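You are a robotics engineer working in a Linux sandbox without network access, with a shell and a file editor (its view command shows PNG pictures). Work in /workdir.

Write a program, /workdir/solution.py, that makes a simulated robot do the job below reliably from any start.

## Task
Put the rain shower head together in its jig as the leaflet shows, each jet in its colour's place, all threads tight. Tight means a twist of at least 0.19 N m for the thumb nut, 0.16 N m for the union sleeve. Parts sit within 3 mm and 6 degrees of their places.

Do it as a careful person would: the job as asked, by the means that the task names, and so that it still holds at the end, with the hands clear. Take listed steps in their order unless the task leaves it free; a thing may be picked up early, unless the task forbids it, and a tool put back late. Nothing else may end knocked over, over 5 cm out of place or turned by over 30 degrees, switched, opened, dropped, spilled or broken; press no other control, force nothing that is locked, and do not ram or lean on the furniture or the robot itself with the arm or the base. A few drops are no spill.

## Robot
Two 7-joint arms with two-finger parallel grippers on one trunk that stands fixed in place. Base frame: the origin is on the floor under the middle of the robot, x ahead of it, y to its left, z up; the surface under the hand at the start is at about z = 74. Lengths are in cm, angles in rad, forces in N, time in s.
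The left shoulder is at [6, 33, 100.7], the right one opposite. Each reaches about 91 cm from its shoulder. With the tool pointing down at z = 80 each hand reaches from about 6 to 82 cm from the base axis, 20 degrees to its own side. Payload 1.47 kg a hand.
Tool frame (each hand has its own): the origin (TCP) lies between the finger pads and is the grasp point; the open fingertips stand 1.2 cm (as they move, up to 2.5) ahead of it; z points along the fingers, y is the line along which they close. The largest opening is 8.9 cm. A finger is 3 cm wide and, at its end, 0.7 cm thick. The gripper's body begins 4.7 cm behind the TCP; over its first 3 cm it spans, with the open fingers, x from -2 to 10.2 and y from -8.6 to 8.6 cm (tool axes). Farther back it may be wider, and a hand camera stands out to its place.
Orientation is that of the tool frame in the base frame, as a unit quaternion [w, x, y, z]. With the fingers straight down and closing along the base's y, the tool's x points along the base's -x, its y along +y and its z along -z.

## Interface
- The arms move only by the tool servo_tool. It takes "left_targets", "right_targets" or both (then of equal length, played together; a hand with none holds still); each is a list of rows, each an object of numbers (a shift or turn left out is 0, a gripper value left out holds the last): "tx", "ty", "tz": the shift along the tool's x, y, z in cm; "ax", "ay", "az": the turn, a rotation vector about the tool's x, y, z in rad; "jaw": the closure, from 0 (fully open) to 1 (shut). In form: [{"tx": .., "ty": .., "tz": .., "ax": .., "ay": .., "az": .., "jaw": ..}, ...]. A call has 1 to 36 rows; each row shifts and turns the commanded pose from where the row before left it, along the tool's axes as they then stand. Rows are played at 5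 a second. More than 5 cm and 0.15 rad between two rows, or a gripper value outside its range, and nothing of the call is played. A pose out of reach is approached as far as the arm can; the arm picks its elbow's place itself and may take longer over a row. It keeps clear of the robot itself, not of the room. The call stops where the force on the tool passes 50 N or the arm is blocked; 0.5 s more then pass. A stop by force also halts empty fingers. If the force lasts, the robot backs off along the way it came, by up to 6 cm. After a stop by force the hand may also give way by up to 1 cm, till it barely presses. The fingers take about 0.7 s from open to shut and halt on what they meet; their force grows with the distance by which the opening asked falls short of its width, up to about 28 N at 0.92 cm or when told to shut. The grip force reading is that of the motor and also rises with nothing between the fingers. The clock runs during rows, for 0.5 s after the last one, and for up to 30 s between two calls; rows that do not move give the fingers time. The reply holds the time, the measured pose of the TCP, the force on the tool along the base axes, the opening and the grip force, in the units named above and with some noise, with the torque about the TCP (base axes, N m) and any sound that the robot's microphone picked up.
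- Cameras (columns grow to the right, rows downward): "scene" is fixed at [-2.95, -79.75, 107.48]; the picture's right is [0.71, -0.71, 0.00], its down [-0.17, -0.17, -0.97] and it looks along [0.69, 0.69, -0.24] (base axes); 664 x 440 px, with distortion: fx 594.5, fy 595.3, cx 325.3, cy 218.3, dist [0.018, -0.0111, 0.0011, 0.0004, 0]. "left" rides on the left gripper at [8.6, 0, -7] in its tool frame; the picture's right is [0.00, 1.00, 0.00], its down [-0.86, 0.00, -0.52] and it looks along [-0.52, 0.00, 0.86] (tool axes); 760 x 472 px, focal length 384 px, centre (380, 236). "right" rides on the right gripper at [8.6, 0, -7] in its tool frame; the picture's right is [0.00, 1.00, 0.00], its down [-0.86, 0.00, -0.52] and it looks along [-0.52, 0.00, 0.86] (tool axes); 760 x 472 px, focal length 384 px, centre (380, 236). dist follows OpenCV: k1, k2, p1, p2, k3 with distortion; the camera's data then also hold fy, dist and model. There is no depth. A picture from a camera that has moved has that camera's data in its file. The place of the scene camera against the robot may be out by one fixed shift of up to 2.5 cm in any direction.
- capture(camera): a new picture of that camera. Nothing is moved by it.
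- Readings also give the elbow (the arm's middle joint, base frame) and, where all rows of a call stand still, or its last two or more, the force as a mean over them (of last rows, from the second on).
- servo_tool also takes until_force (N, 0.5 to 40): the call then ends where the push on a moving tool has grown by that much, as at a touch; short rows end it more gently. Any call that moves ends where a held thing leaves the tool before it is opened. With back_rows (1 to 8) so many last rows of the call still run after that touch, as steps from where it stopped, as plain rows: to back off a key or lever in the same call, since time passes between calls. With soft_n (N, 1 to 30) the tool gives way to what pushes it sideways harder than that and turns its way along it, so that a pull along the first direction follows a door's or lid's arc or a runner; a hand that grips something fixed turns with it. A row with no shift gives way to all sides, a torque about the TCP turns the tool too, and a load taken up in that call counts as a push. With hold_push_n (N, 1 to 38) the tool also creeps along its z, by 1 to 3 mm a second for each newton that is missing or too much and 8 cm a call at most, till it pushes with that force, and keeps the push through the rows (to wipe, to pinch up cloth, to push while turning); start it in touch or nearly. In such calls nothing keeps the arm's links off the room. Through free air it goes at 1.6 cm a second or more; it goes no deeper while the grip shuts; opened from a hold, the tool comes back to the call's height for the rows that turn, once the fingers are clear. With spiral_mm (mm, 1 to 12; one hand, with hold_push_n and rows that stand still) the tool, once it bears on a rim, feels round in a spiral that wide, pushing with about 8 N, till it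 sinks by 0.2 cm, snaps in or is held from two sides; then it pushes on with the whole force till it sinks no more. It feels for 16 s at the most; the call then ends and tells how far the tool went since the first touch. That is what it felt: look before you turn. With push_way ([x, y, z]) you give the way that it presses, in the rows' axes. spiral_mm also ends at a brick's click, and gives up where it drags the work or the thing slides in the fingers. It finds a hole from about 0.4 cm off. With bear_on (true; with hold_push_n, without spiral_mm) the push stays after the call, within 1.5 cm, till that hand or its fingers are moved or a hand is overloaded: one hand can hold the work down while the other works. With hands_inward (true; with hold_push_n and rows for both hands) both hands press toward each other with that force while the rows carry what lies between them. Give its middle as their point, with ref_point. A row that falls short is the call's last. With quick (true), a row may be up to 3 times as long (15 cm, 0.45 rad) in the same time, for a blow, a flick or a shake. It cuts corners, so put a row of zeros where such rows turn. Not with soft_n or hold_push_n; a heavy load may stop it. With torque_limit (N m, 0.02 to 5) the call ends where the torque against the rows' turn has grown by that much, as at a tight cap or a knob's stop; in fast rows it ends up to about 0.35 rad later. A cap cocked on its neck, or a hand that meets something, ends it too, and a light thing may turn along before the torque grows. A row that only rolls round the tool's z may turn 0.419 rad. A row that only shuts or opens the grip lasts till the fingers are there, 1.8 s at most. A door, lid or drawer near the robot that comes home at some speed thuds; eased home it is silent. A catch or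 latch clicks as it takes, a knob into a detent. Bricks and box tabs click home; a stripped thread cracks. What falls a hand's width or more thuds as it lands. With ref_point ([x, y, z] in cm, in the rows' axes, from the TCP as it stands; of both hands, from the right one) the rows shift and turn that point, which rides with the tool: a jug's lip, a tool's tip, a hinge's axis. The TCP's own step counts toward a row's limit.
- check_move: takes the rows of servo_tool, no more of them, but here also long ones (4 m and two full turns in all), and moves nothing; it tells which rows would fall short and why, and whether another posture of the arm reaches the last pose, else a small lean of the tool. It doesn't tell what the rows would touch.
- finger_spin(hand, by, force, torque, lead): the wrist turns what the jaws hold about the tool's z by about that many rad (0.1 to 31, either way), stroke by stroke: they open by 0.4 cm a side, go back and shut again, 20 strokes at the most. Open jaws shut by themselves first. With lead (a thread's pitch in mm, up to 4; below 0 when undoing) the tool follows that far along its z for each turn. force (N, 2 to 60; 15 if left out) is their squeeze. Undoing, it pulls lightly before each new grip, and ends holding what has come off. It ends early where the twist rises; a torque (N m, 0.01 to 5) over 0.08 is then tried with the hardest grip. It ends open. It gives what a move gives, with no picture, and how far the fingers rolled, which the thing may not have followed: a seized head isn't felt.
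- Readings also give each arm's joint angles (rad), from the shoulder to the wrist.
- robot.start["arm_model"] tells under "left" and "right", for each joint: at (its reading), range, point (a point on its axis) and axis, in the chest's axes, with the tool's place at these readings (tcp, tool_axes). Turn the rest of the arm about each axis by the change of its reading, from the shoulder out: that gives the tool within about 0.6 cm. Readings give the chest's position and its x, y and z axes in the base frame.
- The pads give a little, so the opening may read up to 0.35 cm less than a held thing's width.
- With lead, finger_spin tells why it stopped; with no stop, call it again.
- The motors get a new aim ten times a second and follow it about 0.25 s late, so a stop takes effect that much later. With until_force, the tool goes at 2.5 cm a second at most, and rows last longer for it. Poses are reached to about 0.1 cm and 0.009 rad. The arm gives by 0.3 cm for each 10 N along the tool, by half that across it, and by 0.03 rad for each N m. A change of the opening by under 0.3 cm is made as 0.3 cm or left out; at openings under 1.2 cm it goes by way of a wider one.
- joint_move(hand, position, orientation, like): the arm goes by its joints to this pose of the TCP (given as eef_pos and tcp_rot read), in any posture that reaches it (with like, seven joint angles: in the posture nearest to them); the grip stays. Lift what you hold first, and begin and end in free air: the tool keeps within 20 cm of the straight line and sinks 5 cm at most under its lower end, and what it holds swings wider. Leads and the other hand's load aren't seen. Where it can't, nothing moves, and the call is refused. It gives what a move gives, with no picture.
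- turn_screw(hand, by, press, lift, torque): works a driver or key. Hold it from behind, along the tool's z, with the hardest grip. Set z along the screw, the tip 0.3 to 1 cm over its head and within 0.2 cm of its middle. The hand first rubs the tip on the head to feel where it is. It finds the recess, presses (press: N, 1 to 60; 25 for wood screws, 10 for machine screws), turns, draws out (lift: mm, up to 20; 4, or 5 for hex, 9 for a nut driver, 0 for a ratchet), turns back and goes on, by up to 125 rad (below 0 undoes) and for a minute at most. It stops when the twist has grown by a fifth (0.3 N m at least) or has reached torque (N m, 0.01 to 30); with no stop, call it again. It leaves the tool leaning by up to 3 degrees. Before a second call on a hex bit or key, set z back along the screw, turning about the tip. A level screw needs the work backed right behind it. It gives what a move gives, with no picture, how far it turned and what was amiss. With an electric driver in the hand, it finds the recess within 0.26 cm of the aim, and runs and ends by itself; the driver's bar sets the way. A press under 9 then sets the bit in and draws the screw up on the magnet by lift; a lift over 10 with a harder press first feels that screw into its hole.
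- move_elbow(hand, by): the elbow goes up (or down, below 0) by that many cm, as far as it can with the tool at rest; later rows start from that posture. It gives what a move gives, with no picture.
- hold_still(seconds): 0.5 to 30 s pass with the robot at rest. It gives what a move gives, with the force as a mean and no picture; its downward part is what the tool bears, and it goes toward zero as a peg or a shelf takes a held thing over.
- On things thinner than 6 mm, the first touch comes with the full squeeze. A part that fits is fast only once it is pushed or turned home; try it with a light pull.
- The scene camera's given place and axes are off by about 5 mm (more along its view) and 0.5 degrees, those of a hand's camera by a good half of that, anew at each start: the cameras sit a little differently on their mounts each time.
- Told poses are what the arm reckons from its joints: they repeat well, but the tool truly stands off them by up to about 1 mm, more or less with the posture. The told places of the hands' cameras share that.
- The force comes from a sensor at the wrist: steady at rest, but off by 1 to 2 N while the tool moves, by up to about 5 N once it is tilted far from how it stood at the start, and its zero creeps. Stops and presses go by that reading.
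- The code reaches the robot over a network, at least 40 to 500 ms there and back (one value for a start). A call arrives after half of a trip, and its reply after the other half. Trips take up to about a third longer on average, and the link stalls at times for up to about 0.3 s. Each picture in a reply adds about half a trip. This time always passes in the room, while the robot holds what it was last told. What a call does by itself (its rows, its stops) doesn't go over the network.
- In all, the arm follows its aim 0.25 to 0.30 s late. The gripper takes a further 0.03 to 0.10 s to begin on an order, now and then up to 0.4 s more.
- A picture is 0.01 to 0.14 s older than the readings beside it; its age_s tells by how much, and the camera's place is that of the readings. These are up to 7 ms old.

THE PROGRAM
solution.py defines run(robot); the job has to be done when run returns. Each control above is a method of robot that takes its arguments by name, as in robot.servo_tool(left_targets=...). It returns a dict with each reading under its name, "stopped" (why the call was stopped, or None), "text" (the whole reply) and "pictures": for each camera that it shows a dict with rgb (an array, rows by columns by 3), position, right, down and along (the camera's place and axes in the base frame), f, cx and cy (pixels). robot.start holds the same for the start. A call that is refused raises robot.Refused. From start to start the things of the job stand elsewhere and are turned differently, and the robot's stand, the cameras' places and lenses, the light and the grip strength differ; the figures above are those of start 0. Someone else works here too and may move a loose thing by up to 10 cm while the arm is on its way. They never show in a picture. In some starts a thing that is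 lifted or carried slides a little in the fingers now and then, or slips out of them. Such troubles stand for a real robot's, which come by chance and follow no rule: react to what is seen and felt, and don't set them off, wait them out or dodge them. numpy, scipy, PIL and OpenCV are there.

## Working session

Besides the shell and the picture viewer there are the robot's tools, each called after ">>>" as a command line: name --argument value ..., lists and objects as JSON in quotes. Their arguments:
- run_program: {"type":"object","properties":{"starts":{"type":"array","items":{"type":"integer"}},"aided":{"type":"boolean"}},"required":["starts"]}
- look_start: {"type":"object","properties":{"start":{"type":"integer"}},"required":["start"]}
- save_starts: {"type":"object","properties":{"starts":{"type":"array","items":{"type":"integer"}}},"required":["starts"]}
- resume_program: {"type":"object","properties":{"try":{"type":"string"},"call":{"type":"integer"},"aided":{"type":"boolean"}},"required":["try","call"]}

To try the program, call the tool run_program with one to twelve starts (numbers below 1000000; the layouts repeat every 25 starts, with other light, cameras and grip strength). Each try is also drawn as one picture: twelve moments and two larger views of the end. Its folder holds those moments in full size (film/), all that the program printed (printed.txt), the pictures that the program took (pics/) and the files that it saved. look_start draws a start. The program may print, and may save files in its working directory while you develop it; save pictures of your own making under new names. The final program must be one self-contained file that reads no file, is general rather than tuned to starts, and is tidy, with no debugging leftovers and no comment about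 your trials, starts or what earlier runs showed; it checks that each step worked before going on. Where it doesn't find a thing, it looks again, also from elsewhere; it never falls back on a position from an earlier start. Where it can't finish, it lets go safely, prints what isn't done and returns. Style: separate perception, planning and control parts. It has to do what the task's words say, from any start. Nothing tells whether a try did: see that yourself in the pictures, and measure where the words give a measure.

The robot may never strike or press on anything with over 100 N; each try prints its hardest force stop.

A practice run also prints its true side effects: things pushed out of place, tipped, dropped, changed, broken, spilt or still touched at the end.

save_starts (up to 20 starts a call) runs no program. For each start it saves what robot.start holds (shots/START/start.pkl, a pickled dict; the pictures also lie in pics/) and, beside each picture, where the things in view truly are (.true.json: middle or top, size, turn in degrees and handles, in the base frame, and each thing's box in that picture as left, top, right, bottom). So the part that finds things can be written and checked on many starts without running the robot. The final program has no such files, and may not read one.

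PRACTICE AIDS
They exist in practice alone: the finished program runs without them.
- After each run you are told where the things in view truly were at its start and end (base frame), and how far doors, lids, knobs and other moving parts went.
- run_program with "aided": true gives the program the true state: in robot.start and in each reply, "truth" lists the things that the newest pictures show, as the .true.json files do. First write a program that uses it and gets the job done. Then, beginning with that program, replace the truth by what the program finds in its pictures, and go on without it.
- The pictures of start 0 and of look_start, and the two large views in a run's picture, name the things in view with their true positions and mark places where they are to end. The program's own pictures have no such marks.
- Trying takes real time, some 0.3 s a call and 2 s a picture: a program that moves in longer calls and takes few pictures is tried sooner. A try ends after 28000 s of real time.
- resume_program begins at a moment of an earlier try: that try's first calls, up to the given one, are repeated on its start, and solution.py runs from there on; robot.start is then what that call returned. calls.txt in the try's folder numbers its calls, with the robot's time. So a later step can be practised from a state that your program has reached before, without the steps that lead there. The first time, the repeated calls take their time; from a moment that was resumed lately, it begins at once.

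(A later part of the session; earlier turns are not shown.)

```bash
cd /workdir; cat src/4_planning.py
```

```text
# =============================================================================
# Planning
# =============================================================================

FINGERS_DOWN = np.diag([1.0, -1.0, -1.0])
WRIST_TO_TCP, WRIST_OFFSET, ARM_REACH = 24.7, 7.6, 63.3
YAW_RANGE = 145 * DEG       # of the wrist, either way from the direction in which the arm points
LEAST_LEAN = -31 * DEG      # beyond it the camera no longer looks down
HAND_BALLS = np.array([[0, -3, -8.5, 3.5], [0, 3, -8.5, 3.5], [0, 0, -13, 5], [0, 0, -19, 5], [0, 0, -25, 5.5],
                       [5, 0, -9.5, 2], [8.6, -2, -7.6, 2.9], [8.6, 2, -7.6, 2.9]])
GRIP_MARGIN, RELEASE_MARGIN = 1.5, 0.9      # of the opening over a part's width
LOOK_HEIGHT = 5.0
FREE_SPEED, CARRY_SPEED = 4.8, 3.2          # cm a row
TURN_SPEED, ROLL_SPEED = 0.14, 0.41         # rad a row
TRAVEL_LEVEL = TABLE_Z + BALL_JOINT.height + 0.4   # nothing loose on the table is as high
CHANCE = np.random.default_rng(0)


@dataclass
class Thread:
    torque: float           # from which it is tight
    length: float           # how far it draws its part in
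    lead: float             # the same for one turn

    def angle(self, length):
        return 2 * np.pi * length / self.lead


@dataclass(eq=False)
class Seat:
    """The place of one part in the shower head."""
    shape: object
    foot: np.ndarray        # in the face plate's frame
    entry: float            # how far it sinks from the first possible touch
    thread: Thread = None
    part: Thing = None      # that has been fitted
    tight: bool = False
    rounds: int = 0         # in which its thread has been pulled tight
    attempts: int = 0

    @property
    def done(self):
        return self.part is not None and (self.tight or self.thread is None)

    def pose(self, scene):
        return scene.plate @ Pose(self.foot)

    def holds(self, scene, thing, slack=1.0):
        """Whether the thing is of the right kind and sits in this seat."""
        off = self.pose(scene).inverse() @ thing.pose
        tilt, rise = (15 * DEG, 0.35) if self.thread else (5 * DEG, 0.25) if self.shape in KIT else (1 * DEG, 0.17)
        return (thing.shape is self.shape and np.hypot(*off.p[:2]) < 0.7 and off.tilt < slack * tilt
                and -1 < off.p[2] < slack * rise)


def leaflet_steps():
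    """The seats in the order of the leaflet; like parts go in from left to right."""
    spigot_top = RIM_HEIGHT + COVER.height + SPIGOT.height
    limiter = spigot_top - 0.7
    ball = limiter + LIMITER.height - 0.55
    pipe_top, sleeve = ball + BALL_JOINT.height, spigot_top - 0.35
    jets = sorted(zip(JET_FOR_HOLE, HOLES), key=lambda pair: -pair[1][1])
    studs = sorted(STUD_FEET, key=lambda foot: -foot[1])
    return ([Seat(shape, hole - 0.55 * UP, 0.55) for shape, hole in jets]
            + [Seat(SEAL, 0 * UP, STUD.height), Seat(COVER, RIM_HEIGHT * UP, STUD.height - RIM_HEIGHT)]
            + [Seat(NUT, foot + (STUD.height - 0.55) * UP, 0.55, Thread(0.19, 0.55, 0.08)) for foot in studs]
            + [Seat(LIMITER, limiter * UP, 0.7), Seat(BALL_JOINT, ball * UP, 0.55),
               Seat(SLEEVE, sleeve * UP, pipe_top - sleeve, Thread(0.16, 0.45, 0.15)),
               Seat(FILTER, (pipe_top - 1.03) * UP, 1.03)])


def hand_rotation(yaw, lean, roll=0.0):
    """The tool's axes with the camera toward yaw and the fingers leaning that way from straight down."""
    return Rotation.from_euler("ZYX", [yaw, -lean, roll]).as_matrix() @ FINGERS_DOWN


def hand_angles(pose, shoulder):
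    """Yaw, lean and roll of a tool pose; the yaw runs on through the wrist's whole range."""
    yaw, pitch, roll = Rotation.from_matrix(pose.R @ FINGERS_DOWN).as_euler("ZYX")
    outward = bearing(pose.p - shoulder)
    return np.array([outward + wrap(yaw - outward), -pitch, roll])


def between(start, goal, shoulder, shares):
    """Tool poses on the way from start to goal that keep the wrist within its range."""
    a, b = hand_angles(start, shoulder), hand_angles(goal, shoulder)
    return [Pose(start.p + share * (goal.p - start.p), hand_rotation(*(a + share * (b - a)))) for share in shares]


def reach_cost(shoulder, pose, strain=0.0):
    """0 where the arm holds the tool pose with ease, infinite where it can't. A strain of 1 uses up the reserves."""
    joint = pose.p - WRIST_TO_TCP * pose.axis - shoulder
    wrist = joint - WRIST_OFFSET * unit(joint - (joint @ pose.axis) * pose.axis)
    twist = abs(wrap(pose.yaw - bearing(pose.p - shoulder)))
    lowest = shoulder[2] + joint[2] - WRIST_OFFSET * np.sin(pose.tilt)
    if (np.linalg.norm(wrist) > ARM_REACH + 0.7 * strain or np.hypot(*wrist[:2]) < 14 - 4 * strain
            or twist > YAW_RANGE + 15 * DEG * strain or lowest < TABLE_Z + 7):
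        return np.inf
    crossing = max(0, -pose.p[1] * np.sign(shoulder[1]))
    return 1.5 * ramp(np.linalg.norm(wrist), ARM_REACH - 4, ARM_REACH) ** 2 + (twist / YAW_RANGE) ** 2 + crossing / 40


def hand_balls(opening):
    """Points with radii, in the tool frame, that cover the underside of the hand."""
    finger = [(x, y, 0) for x in (-1.5, -0.75, 0, 0.75, 1.5) for y in (0, 0.7)]
    finger += [(x, y, back) for x in (-1.5, 1.5) for y in (0, 0.7) for back in (1, 2, 3)]
    finger += [(x, 1.35, back) for x in (-0.6, 0.6) for back in (0.8, 2, 3.2)]
    finger += [(x, y, back) for x in (-1.9, 0, 1.9) for y, back in ((0, 4.1), (1.4, 4.2), (2.8, 5.8), (4.2, 7.5))]
    x, y, back = np.array(finger).T
    return np.vstack([np.column_stack([x, side * (opening / 2 + y), fingertip(opening) - back, 0 * x])
                      for side in (-1, 1)] + [HAND_BALLS])


def part_balls(held):
    """The same for the underside of a held part."""
    shape = held.shape
    if shape in KIT:
        points = [circle(r, z) for r, *ends in shape.sections for z in ends]
    else:
        points = [square(half, 0)[::2] for half in ((shape.half, 6, 4, 2) if shape is COVER else (shape.half,))]
    return np.insert(held.pose(np.vstack(points)[:, :3]), 3, 0, axis=1)


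class Room:
    """The free space round the things of a scene."""

    def __init__(self, scene, without=()):
        self.scene, self.blocks = scene, scene.blocks(without)

    def clearance(self, pose, balls):
        """The least gap of the balls at pose. Heights are well known, so gaps in height count fourfold."""
        points, radii = pose(balls[:, :3]), balls[:, 3:]
        near = self.blocks[plan_distance(pose.p[None], self.blocks)[0] < 20]
        over = 4 * (points[:, 2:] - radii - near[:, 6])
        gaps = np.maximum(plan_distance(points, near) - radii, over)
        return min(gaps.min(initial=np.inf), 4 * (points[:, 2:] - radii - TABLE_Z).min(),
                   (self.scene.leaflet_distance(points) - 1.3 * radii[:, 0]).min())

    def cost(self, shoulder, pose, balls):
        """How awkward it is to bring the hand down to pose; infinite where it can't be done."""
        cost = max(reach_cost(shoulder, pose), reach_cost(shoulder, pose.raised(8)))
        if cost == np.inf or hand_angles(pose, shoulder)[1] < LEAST_LEAN:
            return np.inf
        gap = self.clearance(pose, balls)
        cost += 3 * sum(np.linalg.norm(pose.p - other.p) < 3 and np.linalg.norm(pose.R - other.R) < 0.3
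                        for other in self.scene.tried)
        return cost + 2.5 * ramp(gap, 0.8, 0.15) ** 2 + self.scene.variety * CHANCE.random() if gap > 0.15 else np.inf

    def lift_clear(self, pose, balls):
        while self.clearance(pose.raised(-0.6), balls) < 0.8:
            pose = pose.raised(0.5)
        return pose

    def route(self, shoulder, start, goal, balls):
        """The corners of a low way from start to goal that passes over everything, or None."""
        ends = [pose.raised(max(0, TRAVEL_LEVEL - (pose(balls[:, :3])[:, 2] - balls[:, 3]).min())) for pose in (start, goal)]
        lowest = min(end.p[2] for end in ends)
        ways = sorted(itertools.product(np.arange(0, 26, 1.0), (0, 10, 20)), key=lambda way: way[0] + 0.7 * way[1])
        for rise, retreat in ways:
            tops = [end.raised(max(0, lowest + rise - end.p[2])) for end in ends]
            way = [tops[0], *(top.shifted([-retreat, 0, 0]) for top in tops if retreat), tops[1]]
            if all(self._passable(shoulder, a, b, balls) for a, b in zip(way, way[1:])):
                return way + [goal]
        return None

    def _passable(self, shoulder, start, goal, balls):
        swing = abs(hand_angles(start, shoulder) - hand_angles(goal, shoulder)).sum()
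        steps = int(np.linalg.norm(goal.p - start.p) / 1.5 + swing / 0.15) + 2
        return all(reach_cost(shoulder, pose, 1.0) < np.inf and self.clearance(pose.raised(-1.0), balls) > 1.2
                   for pose in between(start, goal, shoulder, np.linspace(0, 1, steps)))


def pinch(point, under, rotation, width):
    """The tool pose that takes point between the pads, their lowest corner this far under it."""
    lean = np.arcsin(rotation[2, 0])
    sin, cos = abs(np.sin(lean)) + 1e-9, np.cos(lean)
    inset = np.clip((under - 0.15 * cos) / sin, 0.25, 1.5 - 0.6 * ramp(abs(lean), 0, 25 * DEG))
    depth = min((under - inset * sin) / cos, 1.0)
    return Pose(point - rotation @ [np.sign(lean) * (inset - 1.5), 0, fingertip(width) - depth], rotation)


@dataclass
class Move:
    """A way to take a part with one arm and put it somewhere."""
    cost: float
    arm: object
    pick: Pose
    place: Pose
    width: float


YAWS = np.arange(-180, 180, 15) * DEG


def pinch_points(thing, floor):
    """Yields the points at which a round part can be pinched, how far under each the pads reach, and the width there."""
    shape, pose, hold = thing.shape, thing.pose, thing.shape.hold
    if pose.tilt < 35 * DEG:
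        yield pose(hold.pinch * UP), hold.pinch - hold.lowest, hold.width
        return
    for radius, z0, z1 in shape.sections:
        point = pose(UP * (hold.pinch if z0 < hold.pinch < z1 else (z0 + z1) / 2))
        wider = [pose(z * UP)[2] + np.sqrt(r ** 2 - radius ** 2) * np.sin(pose.tilt)
                 for r, *ends in shape.sections if r > radius for z in ends]
        free = point[2] - max([floor, *wider]) - 0.17
        if free > 0.12:
            yield from ((point, under, 2 * radius) for under in set(np.clip([0.35, 1.1], 0, max(free, 0.2))))


def grips(thing, floor, leans):
    """Yields the tool poses in which the thing can be gripped, each with the width between the pads and a cost."""
    shape, pose, hold = thing.shape, thing.pose, thing.shape.hold
    if shape in KIT:
        yaws = YAWS + (0 if thing.upright else bearing(pose.axis))
        for (point, under, width), yaw, lean in itertools.product(pinch_points(thing, floor), yaws, leans):
            skew = abs(pose.axis @ heading(yaw + 90 * DEG))
            if skew * max(shape.height, 2) < 1.05:
                yield pinch(point, under, hand_rotation(yaw, lean), width), width, 8 * skew + 1.1 - under
        return
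    places = [(0 * UP, yaw) for yaw in YAWS]
    if shape is SEAL:
        places = [(SEAL_WALL * heading(wall), wall + side) for wall in YAWS[::6] for side in (-90 * DEG, 90 * DEG)]
    for (point, yaw), lean in itertools.product(places, leans):
        tool = pinch(point + hold.pinch * UP, hold.pinch - hold.lowest, hand_rotation(yaw, lean), hold.width)
        yield pose @ tool, hold.width, 0


def as_held(thing, tool):
    """The thing in the frame of a tool that grips it: the pads turn its axis into their plane."""
    pose = tool.inverse() @ thing.pose
    squaring = unit(np.cross([0, 1, 0], pose.axis)) * np.arcsin(pose.axis[1])
    return Thing(thing.shape, pose.turned(squaring, [0, 0, 2.0]))


def set_down(held, middle, yaw, tilt=0.0):
    """The tool pose, its camera toward yaw, that has the held part's middle at middle and its top
    leaning that way by tilt."""
    up = held.pose.axis
    sideways = unit(np.array([0, -1.0, 0]) + up[1] * up)
    R = turn(yaw * UP) @ turn([0, tilt, 0]) @ np.array([np.cross(sideways, up), sideways, up])
    return Pose(middle - R @ held.middle, R)


def seated_poses(held, goal):
    """The tool poses that have the held part at goal, or turned there in a way that makes no difference."""
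    if held.shape in KIT:
        return [set_down(held, goal(held.shape.middle), yaw) for yaw in YAWS]
    return [goal.turned(quarter * 90 * DEG * UP, goal.p) @ held.pose.inverse() for quarter in range(4)]


def aligned(held, tool, goal):
    """The tool pose next to tool that has the held part at goal."""
    if held.shape in KIT:
        return set_down(held, goal(held.shape.middle), bearing(np.cross(UP, tool.R[:, 1])))
    return max(seated_poses(held, goal), key=lambda pose: np.trace(pose.R.T @ tool.R))


def hook_poses(held, place):
    """The way in for the seal frame, which shrinks in a grip: tipped, its far wall goes
    down behind the far studs, is drawn against them, and is laid level round all four."""
    seal = place @ held.pose
    across = place.R[:, 1] * np.sign(place.R[:, 1] @ (seal.p - place.p))
    wall = seal.p - SEAL_WALL * across
    tipped = place.turned(7 * DEG * np.cross(UP, across), wall)
    over = STUD.height + 0.35
    return [tipped.raised(over + 2.5).shifted(3.5 * across), tipped.raised(over).shifted(3.5 * across),
            tipped.raised(over), place.raised(1.3)]


def pick_options(room, arms, thing, leans):
    """Yields cost, arm, tool pose, width and the part as held, for each way to pick the thing up."""
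    for (pose, width, cost), arm in itertools.product(grips(thing, room.scene.floor_at(thing.middle), leans), arms):
        cost += room.cost(arm.shoulder, pose, hand_balls(width + GRIP_MARGIN))
        if cost < np.inf:
            yield cost, arm, pose, width, as_held(thing, pose)


def cheapest_picks(room, arms, thing, leans):
    """Of the picks that leave the part alike in the same hand, the cheapest."""
    picks = {}
    for option in sorted(pick_options(room, arms, thing, leans), key=lambda option: option[0]):
        _, arm, _, _, held = option
        attitude = held.pose.axis if thing.shape in KIT else held.pose.R.ravel()
        picks.setdefault((arm, *np.round(attitude * 20 + 0.25)), option)
    return list(picks.values())


def plan_fitting(scene, arms, thing, seat):
    """The best move that takes the thing straight to its seat, or None."""
    room, moves = Room(scene, [thing]), []
    righting = thing.shape in (BALL_JOINT, FILTER) and thing.pose.tilt > 35 * DEG
    if not (righting or thing.upright):
        return None
    leans = np.array([-28, -20, -10, 0] if righting else [0, 10, 20, 28, 36]) * DEG
    for cost, arm, pick, width, held in cheapest_picks(room, arms, thing, leans):
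        balls = hand_balls(width + RELEASE_MARGIN)
        for place in seated_poses(held, seat.pose(scene)):
            if thing.shape is SEAL and room.clearance(hook_poses(held, place)[1], part_balls(held)) < 0.2:
                continue
            total = cost + room.cost(arm.shoulder, place, balls) + abs(np.pi - place.tilt) / (30 * DEG)
            moves.append(Move(total, arm, pick, place, width))
    return cheapest(moves)


def cheapest(moves):
    return min((move for move in moves if move.cost < np.inf), key=lambda move: move.cost, default=None)


def free_spots(room, shape, near):
    """A few bare places on the table with room for the shape, turned one way or another, the handiest first."""
    scene = room.scene
    size = shape.height / 2 + 2.5 if shape in KIT else shape.half + 1.2
    cells = xyz(MAP_X, MAP_Y, TABLE_Z)[::3, ::3][scene.inland[::3, ::3] > size + (3 if shape in KIT else 1)]
    gap = np.minimum(plan_distance(cells, room.blocks).min(1), scene.leaflet_distance(cells) - 3) - size
    cost = np.linalg.norm(cells[:, :2] - near[:2], axis=1) - 4 * np.minimum(gap, 4)
    cost += 3 * np.maximum(0, np.hypot(cells[:, 0], abs(cells[:, 1]) - 33) - 75)
    chosen = []
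    for cell in cells[gap > 0][np.argsort(cost[gap > 0])]:
        if len(chosen) < 6 and all(flat_distance(cell, other) > 9 for other in chosen):
            chosen.append(cell)
    return chosen


def release_cost(shape, tilt):
    """How unwelcome it is to let a part go on the table at this tilt: least where it falls on its foot."""
    if shape not in KIT or tilt <= shape.steady:
        return 4 * tilt
    rest = min((*shape.rests, np.pi), key=lambda rest: abs(rest - tilt))
    return 3 + 3 * rest + 8 * abs(tilt - rest)


def plan_release(room, picks, spots):
    """The best move that begins with one of the picks and leaves the part at one of the spots, or None."""
    options = [(pick[0] + release_cost(pick[4].shape, abs(tilt)) + 0.4 * rank, pick, spot, tilt)
               for pick in picks for rank, spot in enumerate(spots)
               for tilt in (np.arange(-180, 180, 4) * DEG if pick[4].shape in KIT else [0.0])
               if set_down(pick[4], spot, 0, tilt).tilt > 120 * DEG]
    moves = [Move(np.inf, *[None] * 4)]
    for cost, (_, arm, pick, width, held), spot, tilt in sorted(options, key=lambda option: option[0]):
        if cost > min(move.cost for move in moves):
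            break
        depth = held.shape.depth(abs(tilt)) if held.shape in KIT else held.shape.middle[2]
        for yaw in YAWS[::2]:
            place = set_down(held, spot + depth * UP, yaw, tilt)
            toward_robot = max(0, -np.sin(tilt) * np.cos(yaw))
            more = room.cost(arm.shoulder, place, hand_balls(width + GRIP_MARGIN)) + toward_robot
            if held.shape not in KIT and room.clearance(place.raised(0.3), part_balls(held)) < 0.8:
                continue
            moves.append(Move(cost + more, arm, pick, place, width))
        moves = [min(moves, key=lambda move: move.cost)]
    return cheapest(moves)


def plan_put_down(scene, arm):
    """The best move that leaves the held part on the table, or None."""
    room = Room(scene)
    spots = free_spots(room, arm.held.shape, np.array([52, arm.pose.p[1] + 15 * arm.sign]))
    return plan_release(room, [(0, arm, arm.pose, arm.opening, arm.held)], spots)


def plan_regrip(scene, arms, thing, seat):
    """The best move that leaves the thing on the table in a handier place or attitude, or None."""
    room = Room(scene, [thing])
    spots = free_spots(room, thing.shape, np.array([52, 0.5 * seat.pose(scene).p[1] + 0.6 * thing.middle[1]]))
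    picks = cheapest_picks(room, arms, thing, np.array([-28, -15, 0, 15, 30, 42, 54]) * DEG)
    return plan_release(room, [(cost + np.pi - pose.tilt, arm, pose, *rest) for cost, arm, pose, *rest in picks], spots)


def plan_nudge(scene, arms, thing, seat):
    """The best push with shut fingers, or None: one that makes the seal frame drop off
    the rim into its seat, or one that brings a small part to where there is more room."""
    room, others = Room(scene), Room(scene, [thing])
    if thing.shape in KIT:
        ways, half = heading(YAWS[::2]), max(thing.shape.radius, thing.shape.height / 2)
    else:
        downhill = bearing(thing.pose.axis)
        ways, half = [heading(downhill - wrap(downhill - seat.pose(scene).yaw, 90 * DEG))], thing.shape.half
    moves = []
    for way, arm, yaw, lean, rise in itertools.product(ways, arms, YAWS[::6], (0, 15 * DEG, 30 * DEG), (0.2, 0.8)):
        start = pinch(thing.middle - (half + 2.2) * way + rise * UP, 0.3, hand_rotation(bearing(way) + yaw, lean), 0)
        end = start.shifted(3.5 * way)
        gain = min(others.clearance(Pose(thing.middle + 2 * way), np.zeros((1, 4))), 3)
        if thing.shape in KIT:
            gain -= 2 * sum(others.clearance(start.shifted(step * way), hand_balls(0)) < 0.1 for step in (1, 2, 3))
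        cost = room.cost(arm.shoulder, start, hand_balls(0)) + reach_cost(arm.shoulder, end) + lean + rise - gain
        moves.append(Move(cost, arm, start, end, 0))
    return cheapest(moves)


@dataclass
class Stroke:
    """How an arm turns a threaded part: from the first yaw, clockwise, to the last."""
    merit: float
    arm: object
    lean: float
    first: float
    last: float

    def pose(self, thing, yaw):
        """The tool pose at this yaw; it sinks a little along the stroke, as the thread does."""
        hold = thing.shape.hold
        point = thing.pose.p + (hold.pinch + 0.2 * ramp(yaw, self.last, self.first + 0.01)) * UP
        return pinch(point, hold.pinch - hold.lowest, hand_rotation(yaw, self.lean), hold.width)

    def arc(self, thing, start, end):
        """Tool poses, a row apart, from one yaw to another."""
        count = int(abs(end - start) / (TURN_SPEED if self.lean else ROLL_SPEED)) + 2
        return [self.pose(thing, yaw) for yaw in np.linspace(start, end, count)]


def plan_stroke(scene, arms, thing):
    """The stroke that turns the thing fast and with ease, or None."""
    room = Room(scene, [other for other in scene.built if other.shape in KIT and flat_distance(other.middle, thing.middle) < 1])
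    balls, strokes = hand_balls(thing.shape.hold.width + RELEASE_MARGIN), []
    for arm, lean in itertools.product(arms, np.array([0, 12, 20, 28, 36, 44]) * DEG):
        yaws = bearing(thing.pose.p - arm.shoulder) + np.arange(140, -141, -10) * DEG * (0.5 if lean else 1)
        poses = [Stroke(0, arm, lean, yaw, yaw).pose(thing, yaw) for yaw in yaws]
        usable = [reach_cost(arm.shoulder, pose.shifted(1.5 * unit(pose.p - arm.shoulder))) < np.inf
                  and room.clearance(pose, balls) > 0.5 for pose in poses]
        for ok, run in itertools.groupby(zip(usable, yaws), key=lambda pair: pair[0]):
            run = [yaw for _, yaw in run]
            sweep = run[0] - run[-1]
            if ok and sweep > 25 * DEG:
                pace = sweep / (5 + sweep * (3 if lean else 1))
                ease = 1 - 0.7 * lean - flat_distance(arm.shoulder, thing.pose.p) / 400
                strokes.append(Stroke(pace * ease, arm, lean, run[0], run[-1]))
    return max(strokes, key=lambda stroke: stroke.merit, default=None)


def sighting(tool, point, height=0.0):
    """The tool pose, shifted level, from which the camera shows point in its middle column,
    this far (in focal lengths) over the picture's middle."""
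    camera = tool @ CAMERA_IN_TOOL
    ray = camera.R @ [0, -height, 1]
    return tool.shifted(point - camera.p - ray * (point[2] - camera.p[2]) / ray[2])


def viewpoints(scene, arm, point, height, count):
    """Up to count tool poses, this high over point, that show it aslant from sides as different as can be."""
    room, balls = Room(scene), hand_balls(0)
    poses = [sighting(Pose(point + height * UP, hand_rotation(yaw, lean * DEG)), point, 0.15)
             for yaw in YAWS[::2] for lean in (-18, 0, 15, 30, 45)]
    options = [(room.cost(arm.shoulder, pose, balls), pose) for pose in poses if room.clearance(pose, balls) > 1.5]
    options = [(cost, pose, unit(pose(CAMERA_IN_TOOL.p) - point)) for cost, pose in options if cost < np.inf]
    chosen = []
    while options and len(chosen) < count:
        def worth(option):
            spread = [np.linalg.norm(option[2] - other[2]) + 0.3 * abs(wrap(option[1].yaw - other[1].yaw))
                      + 0.6 * abs(option[1].R[2, 0] - other[1].R[2, 0])
                      for other in chosen]
            return min(spread, default=0) + 0.5 * np.hypot(*option[2][:2]) - 0.3 * option[0]
        chosen.append(options.pop(int(np.argmax([worth(option) for option in options]))))
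    return sorted((pose for _, pose, _ in chosen), key=lambda pose: hand_angles(pose, arm.shoulder)[0])
```

```bash
cd /workdir; ./build.sh dev; cat src/9_dev.py; cat dev/yaws.py; cat dev/ev.py
```

```text
2105 solution.py


# ---------------- development wrapper ----------------
import sys, time, pickle, traceback
np.set_printoptions(precision=2, suppress=True, linewidth=200)
class Dev: call=0; t=0; truth=[]; crops=[]; fits=[]; quiet=False; job=None
def _f(v): return '['+' '.join(f'{x:.2f}' for x in np.ravel(v))+']'
def _who():
    return '/'.join([f.name for f in traceback.extract_stack() if f.name in vars(Job) and f.name not in('run','bring','follow_route','run_down','look_round')][-2:])
class Spy:
    def __init__(s, robot): s.r=robot; s.start=robot.start; s.Refused=robot.Refused
    def __getattr__(s, name):
        def call(**kw):
            r=getattr(s.r,name)(**kw); Dev.call+=1; Dev.t=r.get('t',Dev.t); Dev.truth=r.get('truth',Dev.truth)
            if name!='capture':
                h=kw.get('hand') or ('left' if 'left_targets' in kw else 'right'); rows=kw.get(h+'_targets',[])
                a=[a for a in Dev.job.arms if a.side==h][0]; a.read(r)
                o={k:v for k,v in kw.items() if not k.endswith('targets') and k not in('push_way','like','orientation')}
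                print(f'  #{Dev.call} {Dev.t} {_who()} {h[0]} n{len(rows)}',o or '',_f(a.pose.p),np.round(hand_angles(a.pose,a.shoulder)[:2]/DEG).astype(int),'F',a.force,'Tz',a.torque[2],'w',a.opening,r[h+'_gripper_force'],'J',a.joints.round(1),('STOP '+r['stopped'].split('): ')[-1][:48]) if r['stopped'] else '',('HEARD '+str(r['heard'])) if r.get('heard') else '',[l[:150] for l in r['text'].split('\n') if 'short' in l] or '')
            return r
        return call
def _crop(view,shape,pose,label,size=200):
    c=pose(shape.middle); u=view.project(c); d=view.pose.inverse()(c)[2]
    s=size/2/((3.0 if isinstance(shape,Round) else 12)*384/d)
    M=np.array([[s,0,size/2-s*u[0]],[0,s,size/2-s*u[1]]])
    im=(255*(cv2.warpAffine(view.rgb[...,::-1].copy(),M,(size,size)).clip(0,255)/255)**0.7).astype(np.uint8)
    for q in view.outline(shape,pose)[1]@M[:,:2].T+M[:,2]:
        if 0<=q[0]<size-1 and 0<=q[1]<size-1: im[int(q[1]):int(q[1])+2,int(q[0]):int(q[0])+2]=(255,0,255)
    im=im[::-1,::-1].copy(); cv2.putText(im,label,(2,12),0,0.42,(0,0,0),3); cv2.putText(im,label,(2,12),0,0.42,(0,255,255)); return im
def _true(shape,pose):
    c=pose(shape.middle); T=[t for t in Dev.truth if t['name']==shape.name]
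    if not T: return ''
    t=min(T,key=lambda t:np.linalg.norm(t['centre']-c)); return f"TRUE-est {_f(t['centre']-c)} tilt {t['tilt']} yaw {t['yaw']}" if np.linalg.norm(t['centre']-c)<25 else ''
def _note(tag,th,views,old=None):
    if views and ('pick' in tag or 'check_hold' in tag):
        for t in Dev.truth:
            if t['name']==th.shape.name and np.linalg.norm(t['centre']-th.middle)<3: tag+=' inhand'+_f(views[0].tool.inverse()(np.array(t['centre'])))
    print(f' SEE #{Dev.call} {tag} {th.shape.name} {_f(th.pose.p)} tilt {th.pose.tilt/DEG:.1f} yaw {th.pose.yaw/DEG:.1f} score {th.score:.2f}',('d '+_f(th.pose.p-old.p)) if old else '',_true(th.shape,th.pose))
    if views: Dev.crops.append((Dev.call,tag,th.shape.name,cv2.imencode('.jpg',_crop(views[-1],th.shape,th.pose,f'{Dev.call} {tag.split(" ")[0][-10:]} {th.score:.2f}'),[1,92])[1]))
_settle=settle
def settle(shape,pose,views,*a,**k):
    th=_settle(shape,pose,views,*a,**k)
    if not Dev.quiet:
        _note(_who(),th,views,pose); Dev.fits.append((Dev.call,_who(),shape.name,pose.p,pose.R,th.pose.p,th.pose.R,[v.tag for v in views],a))
    return th
_fh=find_held
def find_held(held,view):
    th=_fh(held,view); _note('slid',Thing(th.shape,view.tool@th.pose,th.score),[view],view.tool@held.pose); return th
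_vinit=View.__init__
def _vi(s,picture,camera,opening):
    _vinit(s,picture,camera,opening); s.tag=(Dev.call,[a.side for a in Dev.job.arms if a.camera is camera][0],opening); Dev.views.append((s.tag,Dev.truth))
View.__init__=_vi; Dev.views=[]; Dev.stocks=[]
def _spy_scene(name):
    old_f=getattr(Scene,name)
    def f(s,*a):
        views=a[-1]; old=list(s.loose); t=time.process_time(); Dev.quiet=True
        arg=None if len(a)<2 else a[0].name if name=='leads' else (a[0].shape.name,a[0].pose.p,a[0].pose.R)
        Dev.stocks.append((Dev.call,[v.tag for v in views],s.plate.p,s.plate.R,s.leaflet.p,s.leaflet.R,list(s.clutter),[[(x.shape.name,x.pose.p,x.pose.R) for x in l] for l in(s.loose,s.built)],name,arg))
        r=old_f(s,*a); Dev.quiet=False; cpu=round(time.process_time()-t,1)
        if name=='take_stock':
            for th in s.loose: _note('stock',th,best_views(views,th.middle)[:1])
            print(' STOCK missing',[(k.name,s.missing(k)) for k in(*KIT,SEAL,COVER) if s.missing(k)],'cpu',cpu)
        elif name=='leads': print(f' LEADS #{Dev.call} k{len(Dev.stocks)-1}',[(_f(x.middle),round(x.pose.tilt/DEG),round(x.score,2)) for x in r[:4]],'cpu',cpu,'true',[(t['centre'],t['tilt']) for t in Dev.truth if t['name']==a[0].name])
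        else:
            found=r; r=best(r) if r else None
            _note('identify' if r else 'NOTFOUND',r or a[0],views)
            tr=_true(a[0].shape,(r or a[0]).pose).split('yaw')[0].replace('TRUE-est','T')
            print(f'ID k{len(Dev.stocks)-1}',a[0].shape.name,(f'z{r.middle[2]:.1f} t{r.pose.tilt/DEG:.0f} s{r.score:.2f}' if r else 'none'),tr); return found
        return r
    setattr(Scene,name,f)
for _n in('take_stock','leads','identify'): _spy_scene(_n)
_choose=Job.choose
def _ch(s,seat):
    t=time.process_time(); th,m,pl=_choose(s,seat)
    print(' PLAN' if pl is plan_fitting and th.upright else 'PLAN',pl.__name__[5:],m.arm.side[0],*[np.round(hand_angles(p,m.arm.shoulder)[:2]/DEG).astype(int) for p in(m.pick,m.place)],f'c{m.cost:.1f}'); return th,m,pl
Job.choose=_ch
_jinit=Job.__init__
def _ji(s,robot): _jinit(s,robot); Dev.job=s; experiment(s)
Job.__init__=_ji
def experiment(job): pass
_run=run
def run(robot):
    out=sys.stdout; sys.stdout=open('log.txt','w',buffering=1); t=time.time()
    try: _run(Spy(robot))
    except Exception: traceback.print_exc(file=sys.stdout); print('CRASH',file=out)
    finally:
        print('real',time.time()-t,'cpu',time.process_time())
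        pickle.dump(dict(crops=Dev.crops,fits=Dev.fits,views=Dev.views,stocks=Dev.stocks,cams={a.side:(a.camera.mount,a.camera.offset) for a in Dev.job.arms}),open('dev.pkl','wb'))
        print('left',len(Dev.job.to_do),'real',int(time.time()-t),file=out)
_rd=Job.run_down
def _run_down(s,*a):
    r=_rd(s,*a); print('turned',round(r[0],1),r[1]); return r
Job.run_down=_run_down
_wr=Job.wrench; _tw=Arm.twist
def _twist(s,axis): v=_tw(s,axis); Dev.tw.append((v,s.opening)); return v
Arm.twist=_twist; Dev.tw=[]
def _wrench(*a):
    Dev.tw=[]; r=_wr(*a); z=Dev.tw[-1][0]; b=[v-z for v,_ in Dev.tw[1:-1]] or [0]
    print(' BORE',f'{max(max(b[-6:]),0):.2f}',r,' '.join(f'{(v-z)*100:.0f}/{w*100%100:.0f}' for v,w in Dev.tw[:-1])); return r
Job.wrench=staticmethod(_wrench)
def _guard(name):
    f=getattr(Job,name)
    def g(s,*a):
        try: return f(s,*a)
        except (Trouble,s.robot.Refused): raise
        except Exception as e:
            print(' '+traceback.format_exc().replace('\n','\n ')); Dev.bugs+=1
            if Dev.bugs>4: raise
            raise Trouble('BUG '+repr(e))
    setattr(Job,name,g)
Dev.bugs=0; _guard('bring'); _guard('tighten')
import sys,pickle,numpy as np
for n in sys.argv[1:]:
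    D=pickle.load(open(f'/workdir/runs/{n}/dev.pkl','rb')); H={}
    for tag,T in D['views']:
        for t in T:
            if t['name'] in('thumb nut','union sleeve') and t['centre'][2]>77.3:
                k=[k for k in H if np.hypot(k[0]-t['centre'][0],k[1]-t['centre'][1])<0.5]
                k=k[0] if k else tuple(t['centre'][:2]); h=H.setdefault(k,[])
                if not h or h[-1][1:]!=(t['centre'][2],t['yaw']): h.append((tag[0],t['centre'][2],t['yaw']))
    print(n)
    for k,h in H.items():
        if len(h)>1: print('  ',k,h)
import sys,glob,re
AB=dict([('thumb nut','nut'),('ball joint','ball'),('union sleeve','slv'),('flow limiter','lim'),('inlet filter','flt'),('back cover','cov'),('seal frame','seal'),(' jet',''),("the fingers don't get hold of it",'NOHOLD'),('it has slid in the fingers','slid'),('it slipped out of the ','SLIP '),(' hand',''),('it is no longer where it was','moved')])
for d in sorted(glob.glob('/workdir/runs/'+sys.argv[1]+'*')):
    out=[];n=0;fit=0;oor=0;bore=[]
    for l in open(d+'/log.txt'):
        l=l.rstrip(); m=re.search(r'#(\d+)',l); n=m.group(1) if m else n
        oor+='out of reach' in l
        if l.startswith(' BORE'): bore.append(l[7:10])
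        if l.endswith('fitted'): fit+=1; continue
        if not l or l[0]==' ' or l.startswith('real'): continue
        for a,b in AB.items(): l=l.replace(a,b)
        m=re.match(r'ID (k\d+) (\w+) z(\S+) t(\d+) s(\S+)(?: T \[(.*)\] tilt (\d+))?',l)
        if m:
            bad=''
            if m.group(6):
                e=[float(x) for x in m.group(6).split()]; e[2]-=1.28*(m.group(2)=='cov')
                if (max(map(abs,e[:2]))>0.9 and m.group(2)!='nut') or (max(map(abs,e[:2]))<0.9 and (abs(e[2])>0.2 or abs(int(m.group(7))-int(m.group(4)))>6)): bad=f' BAD{e}t{m.group(7)}'
            out.append(f'({m.group(1)} z{m.group(3)[1:]} t{m.group(4)} {m.group(5)[1:]}{bad})'); continue
        m=re.match(r'ID (k\d+) (\w+) none',l)
        if m: out.append(f'({m.group(1)} none)'); continue
        if l.startswith('PLAN'): out.append(re.sub(r'\s+',' ',l[5:]).replace('fitting','fit').replace('regrip','rg').replace('[ ','[').replace('] [','>').split(' c')[0]); continue
        if l.startswith('turned'): out.append('T'+l[7:9]+str(bore).replace("'",'').replace(', ',' ')); bore=[]; continue
        out.append(f'#{n} '+re.sub(r'DROP at.*','DROP',l)[:90].replace(':',''))
    print('==',d[-3:].strip('t'),fit,'fitted',f'oor{oor}' if oor else '',' '.join(out))
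```

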